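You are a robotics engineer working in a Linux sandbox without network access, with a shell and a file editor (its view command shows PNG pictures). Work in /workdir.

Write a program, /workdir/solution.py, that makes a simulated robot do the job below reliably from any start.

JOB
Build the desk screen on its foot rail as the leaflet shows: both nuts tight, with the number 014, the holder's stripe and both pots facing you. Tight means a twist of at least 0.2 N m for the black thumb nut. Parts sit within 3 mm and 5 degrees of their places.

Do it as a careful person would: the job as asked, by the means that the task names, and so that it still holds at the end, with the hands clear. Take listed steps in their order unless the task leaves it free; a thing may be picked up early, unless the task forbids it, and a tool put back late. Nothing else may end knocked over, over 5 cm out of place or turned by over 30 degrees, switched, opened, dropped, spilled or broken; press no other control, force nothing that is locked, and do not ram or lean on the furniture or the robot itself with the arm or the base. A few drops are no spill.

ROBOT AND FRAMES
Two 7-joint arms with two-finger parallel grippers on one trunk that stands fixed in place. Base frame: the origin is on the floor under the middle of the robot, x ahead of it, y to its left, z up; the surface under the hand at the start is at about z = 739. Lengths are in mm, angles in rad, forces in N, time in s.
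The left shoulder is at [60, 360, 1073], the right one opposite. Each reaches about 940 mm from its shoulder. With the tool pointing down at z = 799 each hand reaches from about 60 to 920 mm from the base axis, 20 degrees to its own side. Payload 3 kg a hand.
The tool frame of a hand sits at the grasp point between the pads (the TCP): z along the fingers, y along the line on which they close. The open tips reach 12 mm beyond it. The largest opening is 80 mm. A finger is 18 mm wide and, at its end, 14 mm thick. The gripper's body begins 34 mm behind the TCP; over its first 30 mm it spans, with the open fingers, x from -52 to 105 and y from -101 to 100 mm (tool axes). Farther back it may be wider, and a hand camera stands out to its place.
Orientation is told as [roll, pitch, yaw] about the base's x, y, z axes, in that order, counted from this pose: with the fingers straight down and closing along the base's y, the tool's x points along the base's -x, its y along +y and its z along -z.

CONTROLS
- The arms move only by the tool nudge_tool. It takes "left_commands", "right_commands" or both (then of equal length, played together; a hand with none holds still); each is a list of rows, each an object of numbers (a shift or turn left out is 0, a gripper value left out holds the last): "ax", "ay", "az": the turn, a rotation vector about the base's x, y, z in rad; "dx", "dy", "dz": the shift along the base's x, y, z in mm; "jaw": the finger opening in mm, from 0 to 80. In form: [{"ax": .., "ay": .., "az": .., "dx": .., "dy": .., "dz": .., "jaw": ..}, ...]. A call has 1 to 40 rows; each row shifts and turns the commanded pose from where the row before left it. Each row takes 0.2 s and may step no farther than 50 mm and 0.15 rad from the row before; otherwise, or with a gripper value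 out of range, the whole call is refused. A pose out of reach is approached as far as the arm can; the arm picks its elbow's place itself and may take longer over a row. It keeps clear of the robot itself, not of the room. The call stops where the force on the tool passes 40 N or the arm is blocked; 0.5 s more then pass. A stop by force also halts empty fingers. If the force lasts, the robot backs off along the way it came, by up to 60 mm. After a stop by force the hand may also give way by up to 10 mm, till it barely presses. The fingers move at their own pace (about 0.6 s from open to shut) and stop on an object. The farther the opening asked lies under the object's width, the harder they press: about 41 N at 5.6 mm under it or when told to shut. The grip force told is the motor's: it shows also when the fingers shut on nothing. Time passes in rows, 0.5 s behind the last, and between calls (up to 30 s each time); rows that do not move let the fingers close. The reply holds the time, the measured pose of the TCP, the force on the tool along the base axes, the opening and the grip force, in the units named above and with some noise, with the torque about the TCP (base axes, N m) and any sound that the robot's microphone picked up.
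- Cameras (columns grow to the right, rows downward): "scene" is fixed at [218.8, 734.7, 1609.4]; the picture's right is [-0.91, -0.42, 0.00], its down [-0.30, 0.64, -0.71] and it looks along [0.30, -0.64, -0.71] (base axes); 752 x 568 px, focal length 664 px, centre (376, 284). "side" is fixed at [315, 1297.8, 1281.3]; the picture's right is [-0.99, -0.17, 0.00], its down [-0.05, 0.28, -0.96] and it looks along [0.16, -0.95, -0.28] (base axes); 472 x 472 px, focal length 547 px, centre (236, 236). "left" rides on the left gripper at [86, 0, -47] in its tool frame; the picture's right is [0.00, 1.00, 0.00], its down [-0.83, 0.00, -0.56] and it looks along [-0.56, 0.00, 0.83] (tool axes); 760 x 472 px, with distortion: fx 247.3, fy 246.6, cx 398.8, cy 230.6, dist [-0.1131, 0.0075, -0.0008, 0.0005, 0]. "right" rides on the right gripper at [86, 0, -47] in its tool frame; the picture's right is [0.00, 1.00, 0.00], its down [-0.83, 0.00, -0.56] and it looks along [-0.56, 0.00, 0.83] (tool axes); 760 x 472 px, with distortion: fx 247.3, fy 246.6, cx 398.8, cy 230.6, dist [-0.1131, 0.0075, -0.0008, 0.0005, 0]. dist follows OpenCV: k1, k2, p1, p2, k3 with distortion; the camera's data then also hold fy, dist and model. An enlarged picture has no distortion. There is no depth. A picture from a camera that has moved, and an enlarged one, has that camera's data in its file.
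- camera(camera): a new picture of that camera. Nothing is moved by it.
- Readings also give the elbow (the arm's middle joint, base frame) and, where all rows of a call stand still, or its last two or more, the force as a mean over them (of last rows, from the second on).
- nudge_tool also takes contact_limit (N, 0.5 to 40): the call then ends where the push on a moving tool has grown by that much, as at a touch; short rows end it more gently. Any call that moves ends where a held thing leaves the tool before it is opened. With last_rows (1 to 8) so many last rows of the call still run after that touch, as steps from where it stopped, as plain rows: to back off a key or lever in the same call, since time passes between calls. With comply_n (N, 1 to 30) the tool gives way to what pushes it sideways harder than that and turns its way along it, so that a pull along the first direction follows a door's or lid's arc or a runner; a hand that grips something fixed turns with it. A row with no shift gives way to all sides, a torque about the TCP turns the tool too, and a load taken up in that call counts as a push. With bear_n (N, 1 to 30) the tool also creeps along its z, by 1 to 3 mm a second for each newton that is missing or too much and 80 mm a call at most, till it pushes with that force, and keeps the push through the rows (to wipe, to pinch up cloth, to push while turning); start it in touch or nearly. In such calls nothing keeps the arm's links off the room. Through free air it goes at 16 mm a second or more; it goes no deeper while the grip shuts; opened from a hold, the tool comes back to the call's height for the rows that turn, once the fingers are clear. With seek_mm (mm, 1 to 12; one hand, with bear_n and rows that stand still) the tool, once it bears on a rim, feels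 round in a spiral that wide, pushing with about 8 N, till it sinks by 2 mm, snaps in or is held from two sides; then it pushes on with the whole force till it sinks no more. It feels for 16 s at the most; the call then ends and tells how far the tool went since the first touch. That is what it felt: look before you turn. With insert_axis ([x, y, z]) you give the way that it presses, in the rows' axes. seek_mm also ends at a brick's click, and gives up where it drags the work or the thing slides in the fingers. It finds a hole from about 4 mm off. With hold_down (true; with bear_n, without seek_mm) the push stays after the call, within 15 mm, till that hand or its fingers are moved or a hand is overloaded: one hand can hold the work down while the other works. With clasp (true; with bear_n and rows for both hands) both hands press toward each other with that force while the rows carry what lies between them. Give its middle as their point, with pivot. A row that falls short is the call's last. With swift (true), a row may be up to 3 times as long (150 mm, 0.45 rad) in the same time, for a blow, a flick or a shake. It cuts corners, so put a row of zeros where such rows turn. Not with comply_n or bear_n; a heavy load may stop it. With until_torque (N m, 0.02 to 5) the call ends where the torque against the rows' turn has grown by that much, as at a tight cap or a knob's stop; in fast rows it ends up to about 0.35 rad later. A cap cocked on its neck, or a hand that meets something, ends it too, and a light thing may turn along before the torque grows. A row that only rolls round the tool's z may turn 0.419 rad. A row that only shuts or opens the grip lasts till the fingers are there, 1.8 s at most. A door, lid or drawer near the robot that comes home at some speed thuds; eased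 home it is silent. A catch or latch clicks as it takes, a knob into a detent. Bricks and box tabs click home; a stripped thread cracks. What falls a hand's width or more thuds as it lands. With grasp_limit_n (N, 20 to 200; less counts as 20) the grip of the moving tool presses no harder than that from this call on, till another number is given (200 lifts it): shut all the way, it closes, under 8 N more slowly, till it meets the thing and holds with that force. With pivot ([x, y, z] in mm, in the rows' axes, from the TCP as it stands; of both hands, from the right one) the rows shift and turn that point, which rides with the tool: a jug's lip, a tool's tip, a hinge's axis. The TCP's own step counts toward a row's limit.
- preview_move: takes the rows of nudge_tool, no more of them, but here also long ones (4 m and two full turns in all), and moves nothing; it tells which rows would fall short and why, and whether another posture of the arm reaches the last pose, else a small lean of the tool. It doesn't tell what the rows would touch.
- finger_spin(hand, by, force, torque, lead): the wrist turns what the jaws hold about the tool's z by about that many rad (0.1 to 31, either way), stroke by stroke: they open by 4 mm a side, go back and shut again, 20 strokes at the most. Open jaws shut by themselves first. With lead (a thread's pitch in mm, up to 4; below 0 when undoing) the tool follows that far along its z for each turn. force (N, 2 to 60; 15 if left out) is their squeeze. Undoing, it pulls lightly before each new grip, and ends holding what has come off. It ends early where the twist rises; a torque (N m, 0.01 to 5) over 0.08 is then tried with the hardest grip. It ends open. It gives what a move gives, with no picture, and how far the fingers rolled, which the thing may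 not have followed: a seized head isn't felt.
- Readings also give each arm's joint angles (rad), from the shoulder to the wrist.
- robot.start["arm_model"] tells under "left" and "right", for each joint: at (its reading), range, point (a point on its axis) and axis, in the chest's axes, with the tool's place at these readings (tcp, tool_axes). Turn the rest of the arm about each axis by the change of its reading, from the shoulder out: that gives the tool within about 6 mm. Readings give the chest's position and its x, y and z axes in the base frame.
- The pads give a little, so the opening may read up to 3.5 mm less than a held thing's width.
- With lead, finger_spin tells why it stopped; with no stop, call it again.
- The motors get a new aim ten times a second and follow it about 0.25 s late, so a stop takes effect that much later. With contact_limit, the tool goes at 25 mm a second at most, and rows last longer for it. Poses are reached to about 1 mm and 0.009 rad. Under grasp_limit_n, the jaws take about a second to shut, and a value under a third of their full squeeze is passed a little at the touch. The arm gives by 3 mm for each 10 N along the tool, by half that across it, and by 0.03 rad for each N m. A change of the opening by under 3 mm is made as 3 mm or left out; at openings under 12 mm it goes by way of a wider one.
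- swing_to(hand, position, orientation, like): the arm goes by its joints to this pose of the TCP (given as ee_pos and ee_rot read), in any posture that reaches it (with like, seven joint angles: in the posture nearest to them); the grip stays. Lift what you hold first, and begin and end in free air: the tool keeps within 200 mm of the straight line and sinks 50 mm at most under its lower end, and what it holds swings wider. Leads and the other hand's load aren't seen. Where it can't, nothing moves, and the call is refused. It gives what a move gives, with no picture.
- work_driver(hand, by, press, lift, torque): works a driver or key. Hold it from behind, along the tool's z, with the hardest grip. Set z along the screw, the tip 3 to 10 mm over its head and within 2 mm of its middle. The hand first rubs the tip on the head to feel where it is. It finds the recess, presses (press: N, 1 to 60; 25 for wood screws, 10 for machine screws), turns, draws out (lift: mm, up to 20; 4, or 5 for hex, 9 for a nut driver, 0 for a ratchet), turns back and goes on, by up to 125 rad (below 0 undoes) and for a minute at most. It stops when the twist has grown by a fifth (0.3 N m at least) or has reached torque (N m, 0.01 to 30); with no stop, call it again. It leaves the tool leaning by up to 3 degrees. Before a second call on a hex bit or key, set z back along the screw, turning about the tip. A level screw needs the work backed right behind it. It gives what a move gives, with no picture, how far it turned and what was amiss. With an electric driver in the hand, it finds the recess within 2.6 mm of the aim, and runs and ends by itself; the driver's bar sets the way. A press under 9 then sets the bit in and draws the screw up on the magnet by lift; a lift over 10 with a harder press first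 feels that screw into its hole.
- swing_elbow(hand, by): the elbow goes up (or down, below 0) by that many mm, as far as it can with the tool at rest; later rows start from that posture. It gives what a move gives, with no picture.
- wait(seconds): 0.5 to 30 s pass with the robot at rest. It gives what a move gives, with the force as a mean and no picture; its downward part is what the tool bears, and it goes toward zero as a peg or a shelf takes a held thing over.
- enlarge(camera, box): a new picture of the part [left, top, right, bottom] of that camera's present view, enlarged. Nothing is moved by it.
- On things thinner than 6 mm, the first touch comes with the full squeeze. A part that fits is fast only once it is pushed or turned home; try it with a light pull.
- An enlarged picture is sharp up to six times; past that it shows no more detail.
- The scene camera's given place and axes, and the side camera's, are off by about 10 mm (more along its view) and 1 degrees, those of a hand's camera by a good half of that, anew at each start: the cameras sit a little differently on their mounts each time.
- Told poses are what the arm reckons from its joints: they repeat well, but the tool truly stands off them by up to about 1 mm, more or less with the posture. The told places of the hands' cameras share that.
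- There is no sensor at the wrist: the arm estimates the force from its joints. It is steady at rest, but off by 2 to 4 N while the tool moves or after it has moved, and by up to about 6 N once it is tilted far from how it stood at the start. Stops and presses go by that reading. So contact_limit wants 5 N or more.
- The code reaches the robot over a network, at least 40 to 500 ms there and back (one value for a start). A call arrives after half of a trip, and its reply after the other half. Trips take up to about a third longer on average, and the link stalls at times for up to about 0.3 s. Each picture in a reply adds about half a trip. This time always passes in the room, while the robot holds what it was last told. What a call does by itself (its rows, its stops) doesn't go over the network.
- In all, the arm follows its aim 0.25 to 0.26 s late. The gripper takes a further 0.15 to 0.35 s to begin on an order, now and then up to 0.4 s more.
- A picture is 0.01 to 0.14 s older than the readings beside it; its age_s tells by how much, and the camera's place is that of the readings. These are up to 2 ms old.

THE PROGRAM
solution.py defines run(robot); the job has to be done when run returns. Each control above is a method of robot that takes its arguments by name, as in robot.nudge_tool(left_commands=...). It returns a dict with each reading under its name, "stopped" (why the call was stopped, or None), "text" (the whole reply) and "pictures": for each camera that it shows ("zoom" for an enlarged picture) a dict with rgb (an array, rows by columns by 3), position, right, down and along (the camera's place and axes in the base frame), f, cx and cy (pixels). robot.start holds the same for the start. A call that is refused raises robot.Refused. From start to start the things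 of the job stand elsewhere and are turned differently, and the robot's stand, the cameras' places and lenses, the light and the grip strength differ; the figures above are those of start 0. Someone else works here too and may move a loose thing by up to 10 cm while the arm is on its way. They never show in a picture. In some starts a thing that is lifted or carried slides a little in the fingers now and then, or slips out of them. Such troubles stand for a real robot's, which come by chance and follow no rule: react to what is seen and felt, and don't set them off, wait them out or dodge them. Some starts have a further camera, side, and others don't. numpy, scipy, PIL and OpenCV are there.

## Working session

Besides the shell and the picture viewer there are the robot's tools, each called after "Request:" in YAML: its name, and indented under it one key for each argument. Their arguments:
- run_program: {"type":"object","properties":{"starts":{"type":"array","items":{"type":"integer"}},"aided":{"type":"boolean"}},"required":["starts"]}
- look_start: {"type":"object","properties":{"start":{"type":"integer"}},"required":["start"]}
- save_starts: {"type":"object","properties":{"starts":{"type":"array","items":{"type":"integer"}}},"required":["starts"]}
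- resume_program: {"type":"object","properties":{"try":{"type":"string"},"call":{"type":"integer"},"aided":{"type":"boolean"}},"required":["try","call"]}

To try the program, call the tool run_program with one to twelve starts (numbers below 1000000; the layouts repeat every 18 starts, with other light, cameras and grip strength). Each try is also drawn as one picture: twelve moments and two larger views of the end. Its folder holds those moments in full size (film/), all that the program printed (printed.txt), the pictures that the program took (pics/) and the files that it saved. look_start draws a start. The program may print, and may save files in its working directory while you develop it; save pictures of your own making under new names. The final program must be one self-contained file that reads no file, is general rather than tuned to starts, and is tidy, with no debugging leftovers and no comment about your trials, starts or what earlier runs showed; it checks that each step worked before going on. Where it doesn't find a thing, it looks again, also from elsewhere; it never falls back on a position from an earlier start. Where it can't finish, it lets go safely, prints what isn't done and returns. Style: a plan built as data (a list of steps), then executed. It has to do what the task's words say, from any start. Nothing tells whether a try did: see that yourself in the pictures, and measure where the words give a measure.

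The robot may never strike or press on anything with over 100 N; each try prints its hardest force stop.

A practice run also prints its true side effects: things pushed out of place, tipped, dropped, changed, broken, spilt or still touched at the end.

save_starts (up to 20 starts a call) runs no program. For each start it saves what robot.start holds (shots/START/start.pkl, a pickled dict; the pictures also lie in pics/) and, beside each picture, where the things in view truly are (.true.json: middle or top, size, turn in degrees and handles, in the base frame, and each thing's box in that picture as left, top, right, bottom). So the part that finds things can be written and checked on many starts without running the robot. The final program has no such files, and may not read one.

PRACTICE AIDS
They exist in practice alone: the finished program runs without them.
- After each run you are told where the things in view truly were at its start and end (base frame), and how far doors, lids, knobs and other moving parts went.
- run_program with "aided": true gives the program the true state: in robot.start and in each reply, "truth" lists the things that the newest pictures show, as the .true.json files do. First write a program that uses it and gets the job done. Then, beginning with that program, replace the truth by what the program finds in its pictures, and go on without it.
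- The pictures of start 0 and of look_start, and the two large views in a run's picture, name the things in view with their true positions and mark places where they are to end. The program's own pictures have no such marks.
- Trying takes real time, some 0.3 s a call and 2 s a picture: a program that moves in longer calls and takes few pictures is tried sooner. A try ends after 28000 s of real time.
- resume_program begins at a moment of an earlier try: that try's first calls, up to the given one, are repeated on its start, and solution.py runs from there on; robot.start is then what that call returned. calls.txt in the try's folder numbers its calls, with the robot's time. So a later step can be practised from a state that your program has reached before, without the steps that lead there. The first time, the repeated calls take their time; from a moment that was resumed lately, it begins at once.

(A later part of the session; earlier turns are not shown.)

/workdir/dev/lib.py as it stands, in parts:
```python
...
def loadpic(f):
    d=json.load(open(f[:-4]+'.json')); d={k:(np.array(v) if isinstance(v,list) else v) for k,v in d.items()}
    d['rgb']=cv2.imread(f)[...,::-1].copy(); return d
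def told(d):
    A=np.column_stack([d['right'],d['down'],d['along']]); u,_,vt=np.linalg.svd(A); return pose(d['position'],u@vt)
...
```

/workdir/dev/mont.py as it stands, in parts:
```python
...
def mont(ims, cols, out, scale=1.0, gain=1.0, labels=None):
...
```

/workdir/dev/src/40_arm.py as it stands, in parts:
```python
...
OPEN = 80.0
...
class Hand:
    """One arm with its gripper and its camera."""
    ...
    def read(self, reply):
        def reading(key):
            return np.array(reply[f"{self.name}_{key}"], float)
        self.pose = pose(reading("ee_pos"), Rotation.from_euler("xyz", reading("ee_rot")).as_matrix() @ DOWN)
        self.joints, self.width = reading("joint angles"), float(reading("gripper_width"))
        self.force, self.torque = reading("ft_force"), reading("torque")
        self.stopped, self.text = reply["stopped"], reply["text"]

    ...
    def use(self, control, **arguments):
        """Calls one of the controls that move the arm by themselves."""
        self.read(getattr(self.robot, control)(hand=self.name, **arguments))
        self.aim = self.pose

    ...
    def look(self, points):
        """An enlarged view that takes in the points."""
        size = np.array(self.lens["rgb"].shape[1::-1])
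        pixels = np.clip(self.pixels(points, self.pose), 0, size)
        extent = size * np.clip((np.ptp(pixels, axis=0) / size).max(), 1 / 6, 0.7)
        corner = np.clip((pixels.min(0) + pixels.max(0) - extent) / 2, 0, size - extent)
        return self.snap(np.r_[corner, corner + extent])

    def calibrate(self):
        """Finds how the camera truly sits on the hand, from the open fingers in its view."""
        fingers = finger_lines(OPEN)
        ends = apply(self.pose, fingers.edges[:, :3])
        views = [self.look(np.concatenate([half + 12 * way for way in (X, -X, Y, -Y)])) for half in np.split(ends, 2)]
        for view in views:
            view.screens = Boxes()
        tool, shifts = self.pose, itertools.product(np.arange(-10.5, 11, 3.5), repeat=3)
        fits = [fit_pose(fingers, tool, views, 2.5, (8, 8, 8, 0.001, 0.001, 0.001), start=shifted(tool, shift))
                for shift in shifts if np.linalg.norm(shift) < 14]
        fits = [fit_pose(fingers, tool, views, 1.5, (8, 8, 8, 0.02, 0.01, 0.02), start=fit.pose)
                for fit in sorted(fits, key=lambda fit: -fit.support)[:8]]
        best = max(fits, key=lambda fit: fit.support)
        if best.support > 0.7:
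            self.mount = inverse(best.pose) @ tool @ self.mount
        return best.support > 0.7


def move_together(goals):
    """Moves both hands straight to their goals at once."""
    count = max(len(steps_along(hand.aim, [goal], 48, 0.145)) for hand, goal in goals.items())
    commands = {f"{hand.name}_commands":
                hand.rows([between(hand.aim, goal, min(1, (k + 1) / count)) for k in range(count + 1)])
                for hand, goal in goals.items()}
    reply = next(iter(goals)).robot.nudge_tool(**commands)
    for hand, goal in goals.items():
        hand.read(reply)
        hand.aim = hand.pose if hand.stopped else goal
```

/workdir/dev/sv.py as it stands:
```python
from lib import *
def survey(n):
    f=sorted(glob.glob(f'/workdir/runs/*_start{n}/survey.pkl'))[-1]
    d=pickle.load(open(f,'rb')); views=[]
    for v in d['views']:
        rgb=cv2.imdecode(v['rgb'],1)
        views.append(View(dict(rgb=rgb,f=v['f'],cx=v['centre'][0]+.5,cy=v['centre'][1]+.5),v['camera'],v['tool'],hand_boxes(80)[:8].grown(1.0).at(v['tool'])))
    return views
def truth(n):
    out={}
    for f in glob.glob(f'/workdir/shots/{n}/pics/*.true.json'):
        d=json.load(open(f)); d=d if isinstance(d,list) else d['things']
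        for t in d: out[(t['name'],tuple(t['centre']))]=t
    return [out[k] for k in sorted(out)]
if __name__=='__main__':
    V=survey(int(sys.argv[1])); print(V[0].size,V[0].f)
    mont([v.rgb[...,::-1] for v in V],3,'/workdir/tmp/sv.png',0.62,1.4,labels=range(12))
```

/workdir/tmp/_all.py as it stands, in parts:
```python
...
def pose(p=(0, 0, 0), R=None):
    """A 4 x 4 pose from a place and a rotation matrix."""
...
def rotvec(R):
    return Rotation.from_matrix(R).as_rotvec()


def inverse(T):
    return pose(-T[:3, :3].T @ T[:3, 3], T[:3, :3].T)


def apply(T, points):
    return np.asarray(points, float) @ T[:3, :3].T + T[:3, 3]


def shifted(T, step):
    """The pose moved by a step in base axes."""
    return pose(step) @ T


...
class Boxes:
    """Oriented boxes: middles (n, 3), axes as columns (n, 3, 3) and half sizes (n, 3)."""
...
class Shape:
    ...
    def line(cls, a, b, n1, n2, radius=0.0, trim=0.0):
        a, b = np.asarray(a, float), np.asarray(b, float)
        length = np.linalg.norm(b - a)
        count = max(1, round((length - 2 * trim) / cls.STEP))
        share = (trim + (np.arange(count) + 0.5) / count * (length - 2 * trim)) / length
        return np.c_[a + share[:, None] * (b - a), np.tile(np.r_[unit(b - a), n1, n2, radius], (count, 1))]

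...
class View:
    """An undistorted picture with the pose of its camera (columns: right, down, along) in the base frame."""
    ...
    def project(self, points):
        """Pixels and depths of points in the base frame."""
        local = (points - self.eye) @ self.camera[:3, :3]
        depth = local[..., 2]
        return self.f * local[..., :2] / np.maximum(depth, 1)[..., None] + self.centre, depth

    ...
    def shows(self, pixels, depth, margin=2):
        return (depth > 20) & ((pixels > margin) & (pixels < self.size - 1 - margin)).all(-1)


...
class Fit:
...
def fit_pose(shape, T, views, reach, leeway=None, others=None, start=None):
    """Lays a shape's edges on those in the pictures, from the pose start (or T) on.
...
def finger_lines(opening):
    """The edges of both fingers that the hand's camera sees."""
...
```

View /workdir/tmp/a.png

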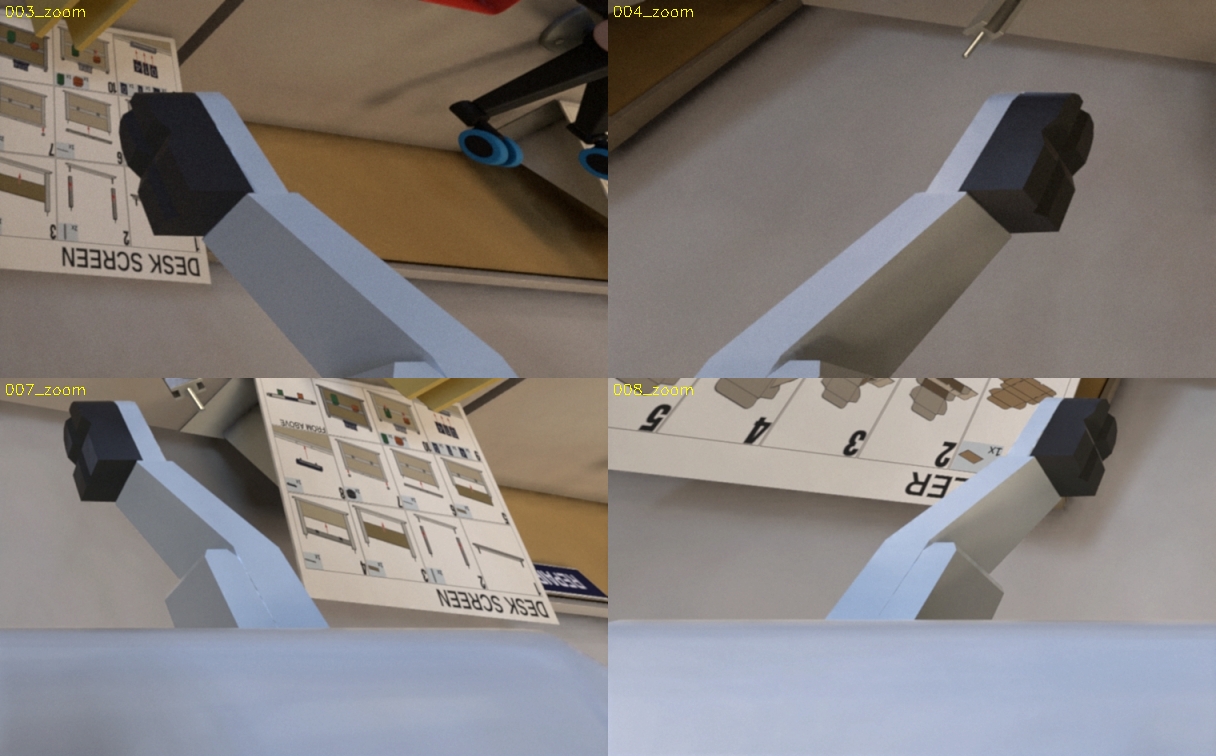

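```bash
cd /workdir/dev; cat > t.py <<'P'
from sv import *
d=pickle.load(open('/workdir/runs/022_start17/survey.pkl','rb'))
print(d['told'][0],d['told'][1])
tm=d['told'][0]
pics=[loadpic(f'/workdir/runs/022_start17/pics/00{k}_zoom.png') for k in (3,4)]
views=[View(p,told(p)) for p in pics]
tool=views[0].camera@inverse(tm); fingers=finger_lines(80)
t=time.time()
fits=[fit_pose(fingers, tool, views, 2.5, (12, 12, 12, 0.001, 0.001, 0.001), start=tool@pose(s)) for s in itertools.product(np.arange(-24,25,4),np.arange(-12,13,4),np.arange(-24,25,4))]
fits.sort(key=lambda f:-f.support); print(time.time()-t)
for f in fits[:5]: print(f.support,(inverse(f.pose)@tool)[:3,3])
f=fit_pose(fingers, tool, views, 1.5, (12, 12, 12, 0.02, 0.01, 0.02), start=fits[0].pose); print(f.support,f.samples,(inverse(f.pose)@tool@tm))
for n in range(18):
    d=pickle.load(open(sorted(glob.glob(f'/workdir/runs/*_start{n}/survey.pkl'))[-1],'rb'))
    print(n,*[ (m[:3,3],t[:3,3]) for m,t in zip(d['mounts'],d['told'])])
P
python3 t.py
```

```text
[[ -0.    -0.83  -0.56  85.3 ]
 [  1.    -0.    -0.    -0.07]
 [  0.    -0.56   0.83 -48.2 ]
 [  0.     0.     0.     1.  ]] [[ -0.    -0.83  -0.56  85.5 ]
 [  1.    -0.    -0.     0.27]
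 [  0.    -0.56   0.83 -46.8 ]
 [  0.     0.     0.     1.  ]]
9.214990139007568
0.8056859515154235 [-6.98  1.24 16.5 ]
0.8046341599010347 [-6.98  1.24 16.5 ]
0.5587903312205555 [-10.28  -1.14  18.33]
0.5522617872162244 [-2.33  4.86 15.58]
0.5489776490913881 [-2.33  4.85 15.59]
0.9372005784091539 166 [[  0.    -0.83  -0.56  78.06]
 [  1.    -0.     0.01   0.52]
 [ -0.01  -0.56   0.83 -31.86]
 [  0.     0.     0.     1.  ]]
0 (array([ 86.01,   7.72, -45.01]), array([ 85.1 ,  -0.2 , -48.23])) (array([ 90.04,   0.37, -48.13]), array([ 85.61,   0.24, -46.64]))
1 (array([ 89.84,   5.  , -53.88]), array([ 85.3,   0.1, -48.8])) (array([ 90.52,  -0.39, -47.91]), array([ 85.6 ,   0.23, -46.6 ]))
2 (array([ 85.98,   1.18, -41.96]), array([ 84.7,  -0.1, -48.2])) (array([ 77.92,  -2.6 , -38.55]), array([ 85.7,   0.4, -46.7]))
3 (array([ 90.21,  -3.9 , -52.67]), array([ 85.1 ,   0.2 , -48.37])) (array([ 89.06,   0.25, -57.37]), array([ 85.6,   0.4, -46.5]))
4 (array([ 88.  ,  -0.98, -44.74]), array([ 85.1,   0.1, -48.3])) (array([ 78.99,   3.26, -46.72]), array([ 85.8,  -0.1, -46.8]))
5 (array([ 84.73,   2.48, -48.28]), array([ 85.  ,   0.13, -48.2 ])) (array([ 77.08,  -4.22, -43.22]), array([ 85.5,   0.1, -46.5]))
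6 (array([ 82.99,   0.91, -44.75]), array([ 85.1 ,   0.27, -48.6 ])) (array([ 86.15,  -2.89, -48.71]), array([ 85.8,   0. , -46.3]))
7 (array([ 79.67,  -0.18, -48.18]), array([ 84.8,   0.1, -48.4])) (array([ 80.22,   4.89, -41.17]), array([ 85.8 ,   0.27, -46.6 ]))
8 (array([ 85.5 ,  -5.2 , -50.65]), array([ 85. ,   0.1, -48.5])) (array([ 84.73,   3.65, -42.51]), array([ 85.6 ,   0.37, -46.7 ]))
9 (array([ 80.03,  -2.79, -40.19]), array([ 85.1 ,   0.2 , -48.33])) (array([ 83.38,  -5.65, -47.2 ]), array([ 85.6,  -0.2, -47. ]))
10 (array([ 83.18,  -3.64, -55.37]), array([ 85.3 ,   0.34, -48.5 ])) (array([ 75.81,   4.25, -42.92]), array([ 85.5,   0.2, -47.1]))
11 (array([ 85.32,   0.9 , -42.81]), array([ 85.2,   0.2, -48.4])) (array([ 84.1 ,   3.75, -42.99]), array([ 85.89,   0.4 , -46.13]))
12 (array([ 97.12,   0.68, -56.41]), array([ 84.2 ,   0.17, -47.1 ])) (array([ 77.61,   3.36, -43.32]), array([ 85.6 ,   0.43, -46.6 ]))
13 (array([ 83.18,   1.64, -47.93]), array([ 85.1 ,   0.31, -48.6 ])) (array([ 86.61,   2.61, -44.07]), array([ 85.4 ,   0.29, -46.5 ]))
14 (array([ 88.6 ,  -5.26, -56.7 ]), array([ 84.8 ,   0.1 , -48.23])) (array([ 86.12,   2.49, -51.61]), array([ 85.6,   0.1, -46.7]))
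15 (array([ 82.73,  -3.68, -53.4 ]), array([ 85.  ,   0.13, -48.2 ])) (array([ 81.42,  -5.76, -48.49]), array([ 85.8 ,  -0.17, -46.8 ]))
16 (array([ 84.26,  -1.87, -58.11]), array([ 85.1,   0.2, -48.5])) (array([ 85.78,   0.45, -42.56]), array([ 85.59,   0.1 , -46.63]))
17 (array([ 85.3 ,  -0.07, -48.2 ]), array([ 85.3 ,  -0.07, -48.2 ])) (array([ 87.08,   5.29, -53.12]), array([ 85.5 ,   0.27, -46.8 ]))
```

```bash
cd /workdir/dev; python3 - <<'P'
import pickle,numpy as np
f='src/40_arm.py'; s=open(f).read()
i=s.index('    def calibrate(self):'); j=s.index('def move_together')
s=s[:i]+'''    def calibrate(self):
        """Finds how the camera truly sits on the hand, from the open fingers in its view."""
        fingers, tool = finger_lines(OPEN), self.pose
        ends = apply(tool, fingers.edges[:, :3])
        views = [self.look(np.concatenate([half + 14 * way for way in (X, -X, Y, -Y)])) for half in np.split(ends, 2)]
        for view in views:
            view.screens = Boxes()
        shifts = np.array(list(itertools.product(np.arange(-14, 15, 3.5), np.arange(-14, 15, 3.5), np.arange(-30, 31, 5))))
        shifts = shifts[np.argsort(np.linalg.norm(shifts * (1, 1, 0.5), axis=1))] @ views[0].camera[:3, :3].T
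        for batch in np.array_split(shifts, 12):
            fits = [fit_pose(fingers, tool, views, 2.5, (12, 12, 12, 0.001, 0.001, 0.001), start=shifted(tool, shift))
                    for shift in batch]
            fits = [fit_pose(fingers, tool, views, 1.5, (12, 12, 12, 0.02, 0.01, 0.02), start=fit.pose)
                    for fit in sorted(fits, key=lambda fit: -fit.support)[:4]]
            best = max(fits, key=lambda fit: fit.support)
            if best.support > 0.8:
                self.mount = inverse(best.pose) @ views[0].tool @ self.mount
                return True
        return False


'''+s[j:]
s=s.replace("fingers, tool = finger_lines(OPEN), self.pose\n        ends = apply(tool,","fingers = finger_lines(OPEN)\n        ends = apply(self.pose,").replace("        for view in views:\n            view.screens = Boxes()\n        shifts","        for view in views:\n            view.screens, tool = Boxes(), view.tool\n        shifts").replace("inverse(best.pose) @ views[0].tool @ self.mount","inverse(best.pose) @ tool @ self.mount")
open(f,'w').write(s)
P
cat > t.py <<'P'
from sv import *
import types
# check calibration on all recorded starts, and repair survey 17
for n in range(18):
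    run=os.path.dirname(sorted(glob.glob(f'/workdir/runs/*_start{n}/survey.pkl'))[-1])
    d=pickle.load(open(run+'/survey.pkl','rb')); zs=sorted(glob.glob(run+'/pics/*zoom.png'))
    for k,idx in enumerate(((0,1),(3,4))):
        h=Hand.__new__(Hand); h.mount=h.told_mount=d['told'][k]; pics=[loadpic(zs[i]) for i in idx]
        h.pose=told(pics[0])@inverse(h.mount); it=iter(pics)
        h.look=lambda pts: (lambda p: View(p,told(p),h.pose))(next(it))
        t=time.time(); ok=h.calibrate(); print(n,k,ok,'%.1f'%(time.time()-t),h.mount[:3,3]-d['mounts'][k][:3,3],rotvec(h.mount[:3,:3]@d['mounts'][k][:3,:3].T)*1000,end=' | ')
        if n==17 and k==0:
            d['mounts'][0]=h.mount
            for v in d['views'][0::2]: v['camera']=v['tool']@h.mount
            pickle.dump(d,open(run+'/survey.pkl','wb'))
    print()
P
python3 t.py
```

```text
0 0 True 0.9 [-0.    0.01 -0.01] [-0.05 -0.13  0.05] | 0 1 True 0.9 [ 0. -0. -0.] [0.03 0.   0.06] | 
1 0 True 0.9 [-0.1   0.11  0.  ] [-0.27  0.06 -0.01] | 1 1 True 0.9 [-0.  0. -0.] [0.   0.03 0.02] | 
2 0 True 0.9 [-0. -0. -0.] [0.03 0.04 0.05] | 2 1 True 0.9 [-0.   -0.01  0.  ] [-0.07 -0.03 -0.04] | 
3 0 True 0.9 [-0.   -0.31 -0.  ] [-0.24  0.03  0.22] | 3 1 True 0.9 [ 0.   -0.01 -0.  ] [-0.06 -0.01 -0.1 ] | 
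4 0 True 0.9 [-0. -0. -0.] [-0.01  0.01 -0.01] | 4 1 True 0.9 [-0.    0.01 -0.  ] [0.03 0.03 0.06] | 
5 0 True 0.8 [-0.1  -0.09  0.  ] [-0.15  0.01 -0.09] | 5 1 True 0.8 [-0.   -0.01  0.  ] [-0.09 -0.01 -0.08] | 
6 0 True 0.9 [ 0.   -0.09  0.2 ] [-0.3  -0.09  0.07] | 6 1 True 0.8 [ 0.  -0.1 -0. ] [-0.01  0.01 -0.07] | 
7 0 True 0.7 [-0.1  -0.19  0.  ] [-0.18  0.09  0.03] | 7 1 True 0.8 [-0.    0.01  0.  ] [0.03 0.01 0.1 ] | 
8 0 True 0.7 [-0.1 -0.1  0. ] [ 0.02  0.1  -0.1 ] | 8 1 True 0.8 [-0.    0.01  0.  ] [ 0.02 -0.01  0.05] | 
9 0 True 0.8 [-0.1  -0.01  0.1 ] [-0.19 -0.01  0.01] | 9 1 True 0.8 [-0.  -0.   0.1] [-0.06  0.03 -0.03] | 
10 0 False 9.8 [2.12 3.98 6.87] [ 3.49 -1.11 -7.32] | 10 1 True 0.8 [-0.  0. -0.] [-0.01  0.08  0.  ] | 
11 0 True 0.9 [-0.  -0.1  0. ] [-0.11 -0.04  0.03] | 11 1 True 0.7 [0. 0. 0.] [ 0.05 -0.03  0.05] | 
12 0 True 1.6 [ 0.1  -0.1  -0.01] [-0.04 -0.    0.09] | 12 1 True 0.6 [-0.    0.01  0.  ] [ 0.03 -0.08  0.06] | 
13 0 True 0.6 [-0.  0. -0.] [ 0.08 -0.04 -0.09] | 13 1 True 0.6 [-0.1  0.   0. ] [0.01 0.01 0.03] | 
14 0 True 0.6 [ 0.1  -0.11  0.1 ] [-0.22  0.12  0.12] | 14 1 True 0.6 [-0.  0. -0.] [0.01 0.01 0.02] | 
15 0 True 0.6 [-0.  -0.1  0. ] [ 0.01  0.09 -0.06] | 15 1 True 0.6 [-0.    0.08  0.1 ] [-0.07 -0.05 -0.14] | 
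16 0 True 0.6 [ 0.   -0.21  0.1 ] [-0.12  0.05  0.01] | 16 1 True 0.6 [-0. -0. -0.] [-0.05  0.01 -0.08] | 
17 0 True 0.6 [-7.24  0.61 16.34] [-10.27   5.73  -3.71] | 17 1 True 0.6 [0.   0.02 0.  ] [ 0.07 -0.01  0.13] | 
```

```bash
cd /workdir/dev; cat > t2.py <<'P'
from sv import *
def tz(n): return min(t['foot_top_z'][0] for t in truth(n) if 'nut' in t['name'])
def ortho(v,img,z,cell=2.5,x0=200,y0=-750,nx=340,ny=600):
    K=np.array([[v.f,0,v.centre[0]],[0,v.f,v.centre[1]],[0,0,1]])
    H=K@v.camera[:3,:3].T@np.column_stack([cell*Y,cell*X,np.array([x0,y0,z])-v.eye])
    return cv2.warpPerspective(img,H,(ny,nx),flags=cv2.INTER_LINEAR|cv2.WARP_INVERSE_MAP,borderValue=(np.nan,)*3)
ims=[]
for n in range(18):
    V=survey(n); z=tz(n)
    O=np.array([ortho(v,v.smooth,z) for v in V])
    import warnings; warnings.simplefilter('ignore')
    ref=np.nanmedian(O[:,90:240,80:420].reshape(12,-1,3),axis=1)
    O=O/ref[:,None,None]*150
    M=np.nan_to_num(np.nanmedian(O,0))[::-1,::-1,::-1]
    ims.append(np.clip(M,0,255).astype(np.uint8))
mont(ims,3,'/workdir/tmp/a.png',0.85,1.0,labels=range(18))
P
python3 t2.py
```

```text
(no output)
```

View /workdir/tmp/a.png

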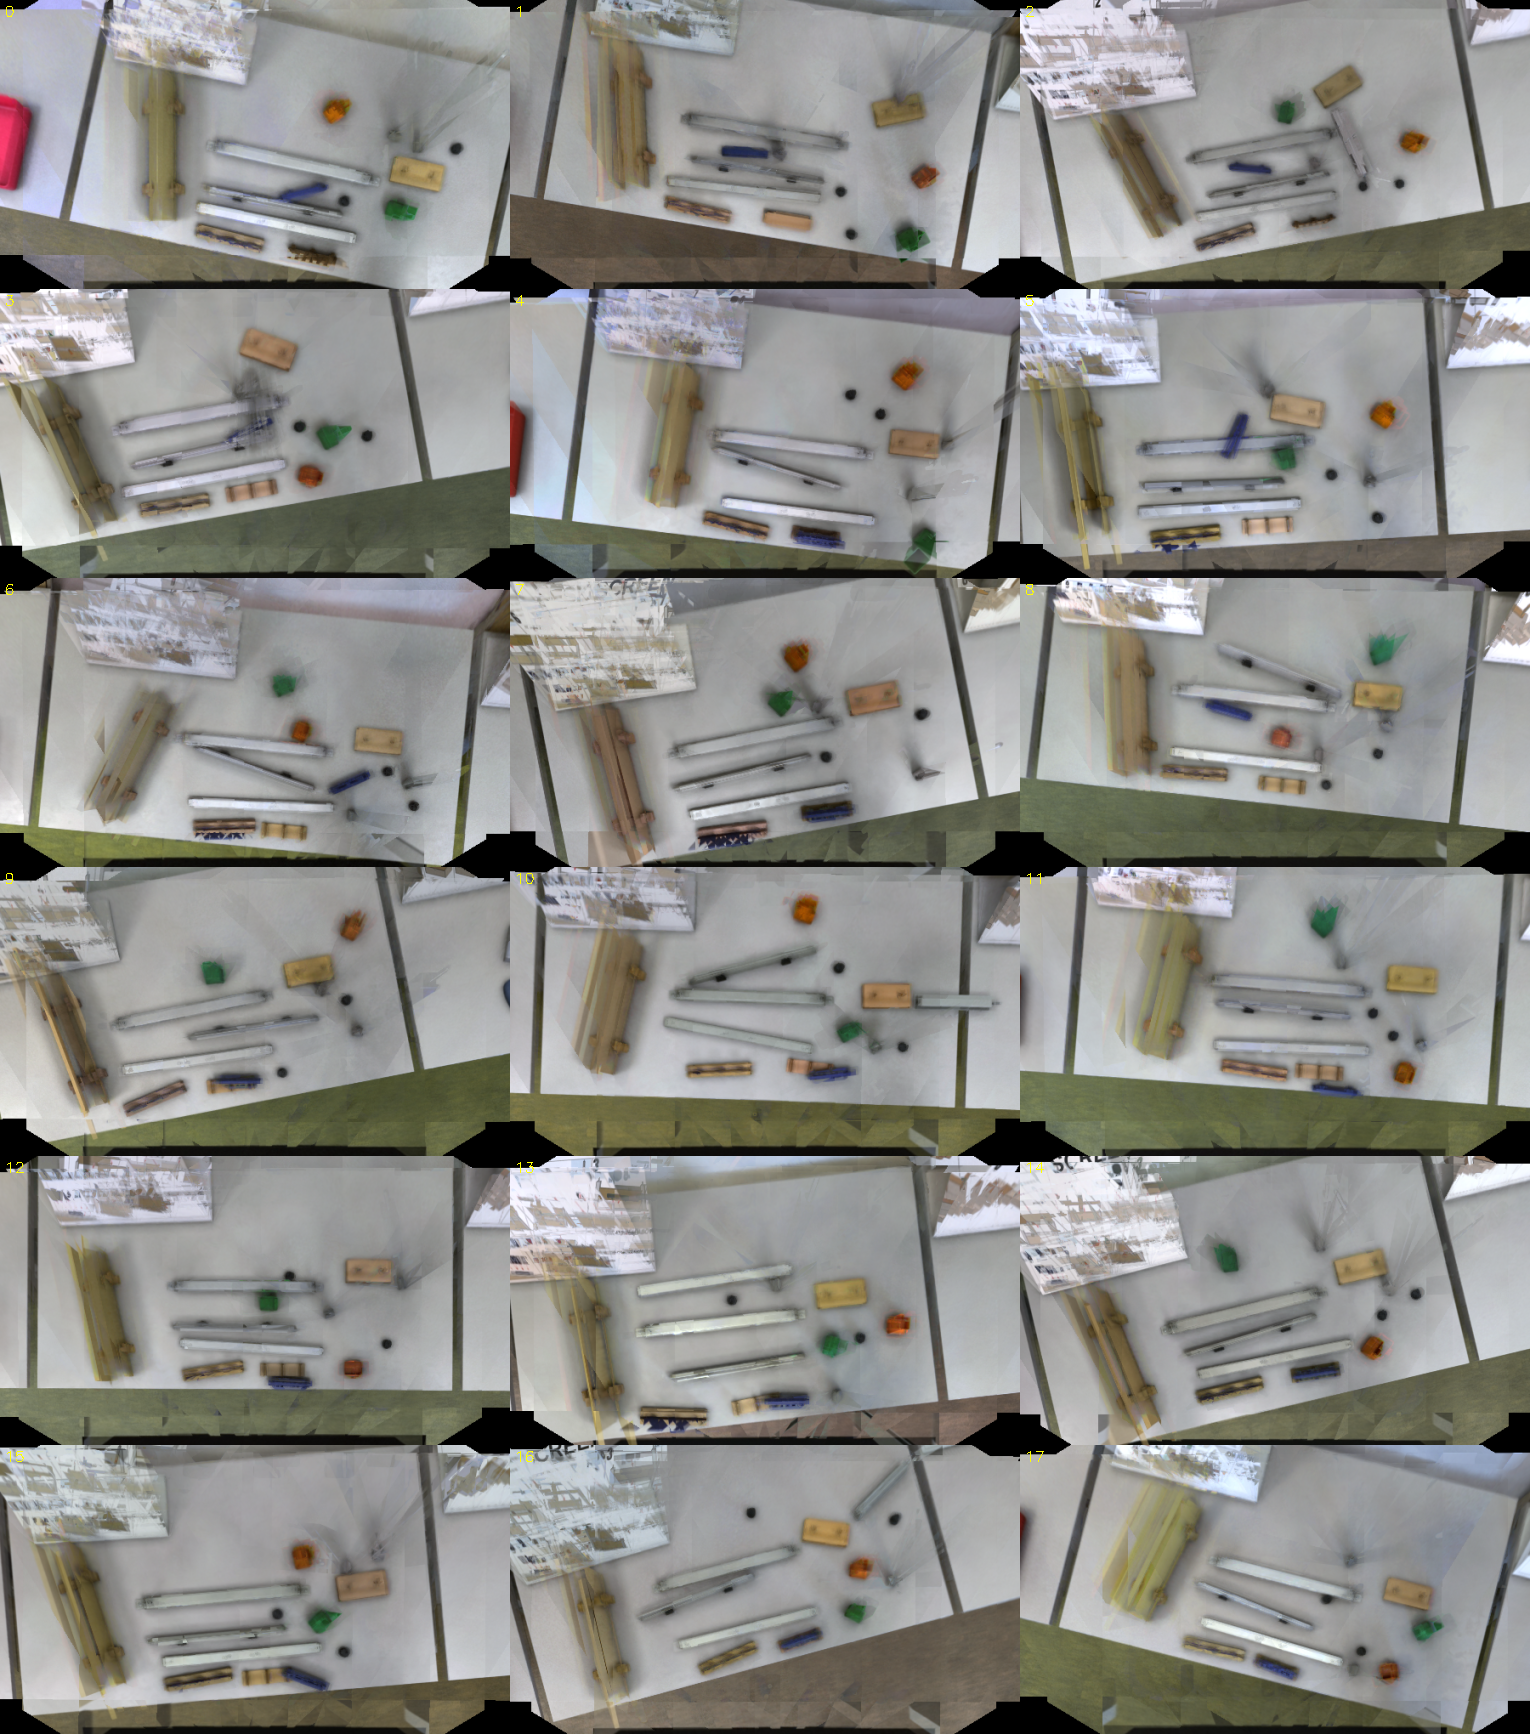

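```bash
cd /workdir/dev; python3 - <<'P'
f='src/40_arm.py'; s=open(f).read()
s=s.replace('''        for batch in np.array_split(shifts, 12):
''','''        best = Fit(tool)
        for batch in np.array_split(shifts, 12):
''').replace('''            best = max(fits, key=lambda fit: fit.support)
            if best.support > 0.8:
                self.mount = inverse(best.pose) @ tool @ self.mount
                return True
        return False
''','''            best = max(best, *fits, key=lambda fit: fit.support)
            if best.support > 0.8:
                break
        if best.support > 0.65:
            self.mount = inverse(best.pose) @ tool @ self.mount
        return best.support > 0.65
''')
open(f,'w').write(s)
P
cat > t2.py <<'P'
from sv import *
import matplotlib; matplotlib.use('Agg'); import matplotlib.pyplot as plt
def tz(n): return min(t['foot_top_z'][0] for t in truth(n) if 'nut' in t['name'])
fig,ax=plt.subplots(1,2,figsize=(16,8)); C={'green':'g','orange':'r','holder ':'y','blue':'b','nut':'k','board':'y','cloth':'c','rail':'0.6','post':'0.6'}
rng=np.random.default_rng(0)
for n in range(18):
    V=survey(n); z=tz(n)
    G=np.array([(x,y,z) for x in np.arange(450,800,10) for y in np.arange(-500,300,10)])
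    for v in V:
        L=np.log(v.smooth+4); px,d=v.project(G); ok=v.shows(px,d)
        if ok.sum()<100: print('few',n); continue
        S=L[px[ok,1].astype(int),px[ok,0].astype(int)]; ref=np.median(S,0); 
        def plot(P,c):
            px,d=v.project(P); ok=v.shows(px,d); S=L[px[ok,1].astype(int),px[ok,0].astype(int)]-ref
            ax[0].plot(S[:,0]-S[:,1],S[:,2]-S[:,1],'.',color=c,ms=2); ax[1].plot(S[:,2]-S[:,0],S.max(1),'.',color=c,ms=2)
        plot(np.array([(150,y,z) for y in (-300,-100,100,300)]),'m')
        for t in truth(n):
            for k,c in C.items():
                if k in t['name']:
                    P=np.array(t['centre'])+rng.uniform(-1,1,(3,3))*min(t['size'])*0.25; plot(P,c); break
for a in ax: a.grid()
ax[0].set_xlabel('R-G'); ax[0].set_ylabel('B-G'); ax[1].set_xlabel('B-R'); ax[1].set_ylabel('max')
plt.tight_layout(); plt.savefig('/workdir/tmp/a.png',dpi=90)
P
python3 t2.py
```

```text
Traceback (most recent call last):
  File "/workdir/dev/t2.py", line 2, in <module>
    import matplotlib; matplotlib.use('Agg'); import matplotlib.pyplot as plt
    ^^^^^^^^^^^^^^^^^
ModuleNotFoundError: No module named 'matplotlib'
```

View /workdir/tmp/a.png

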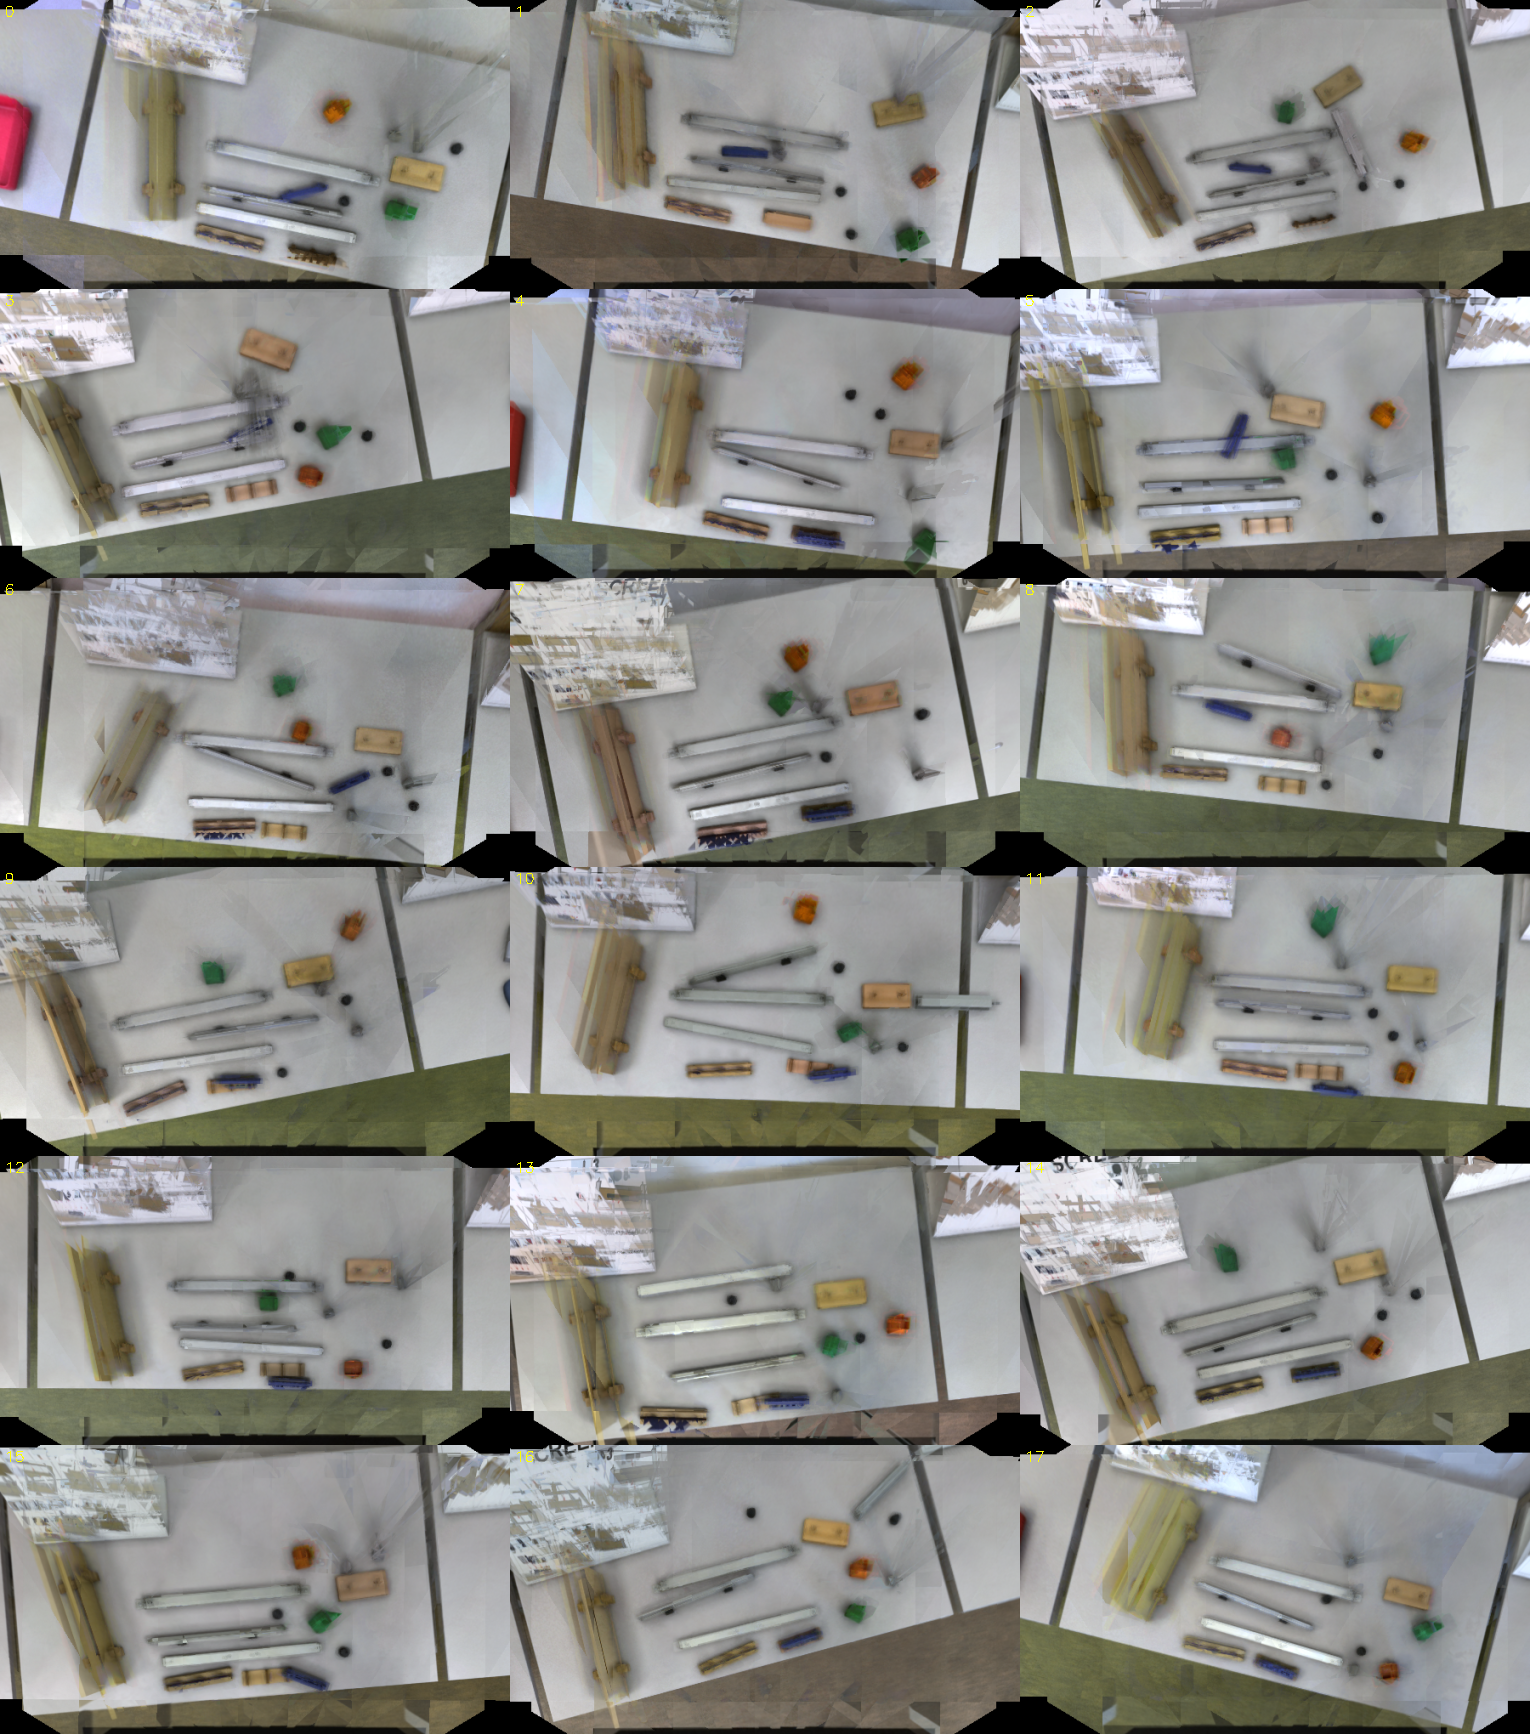

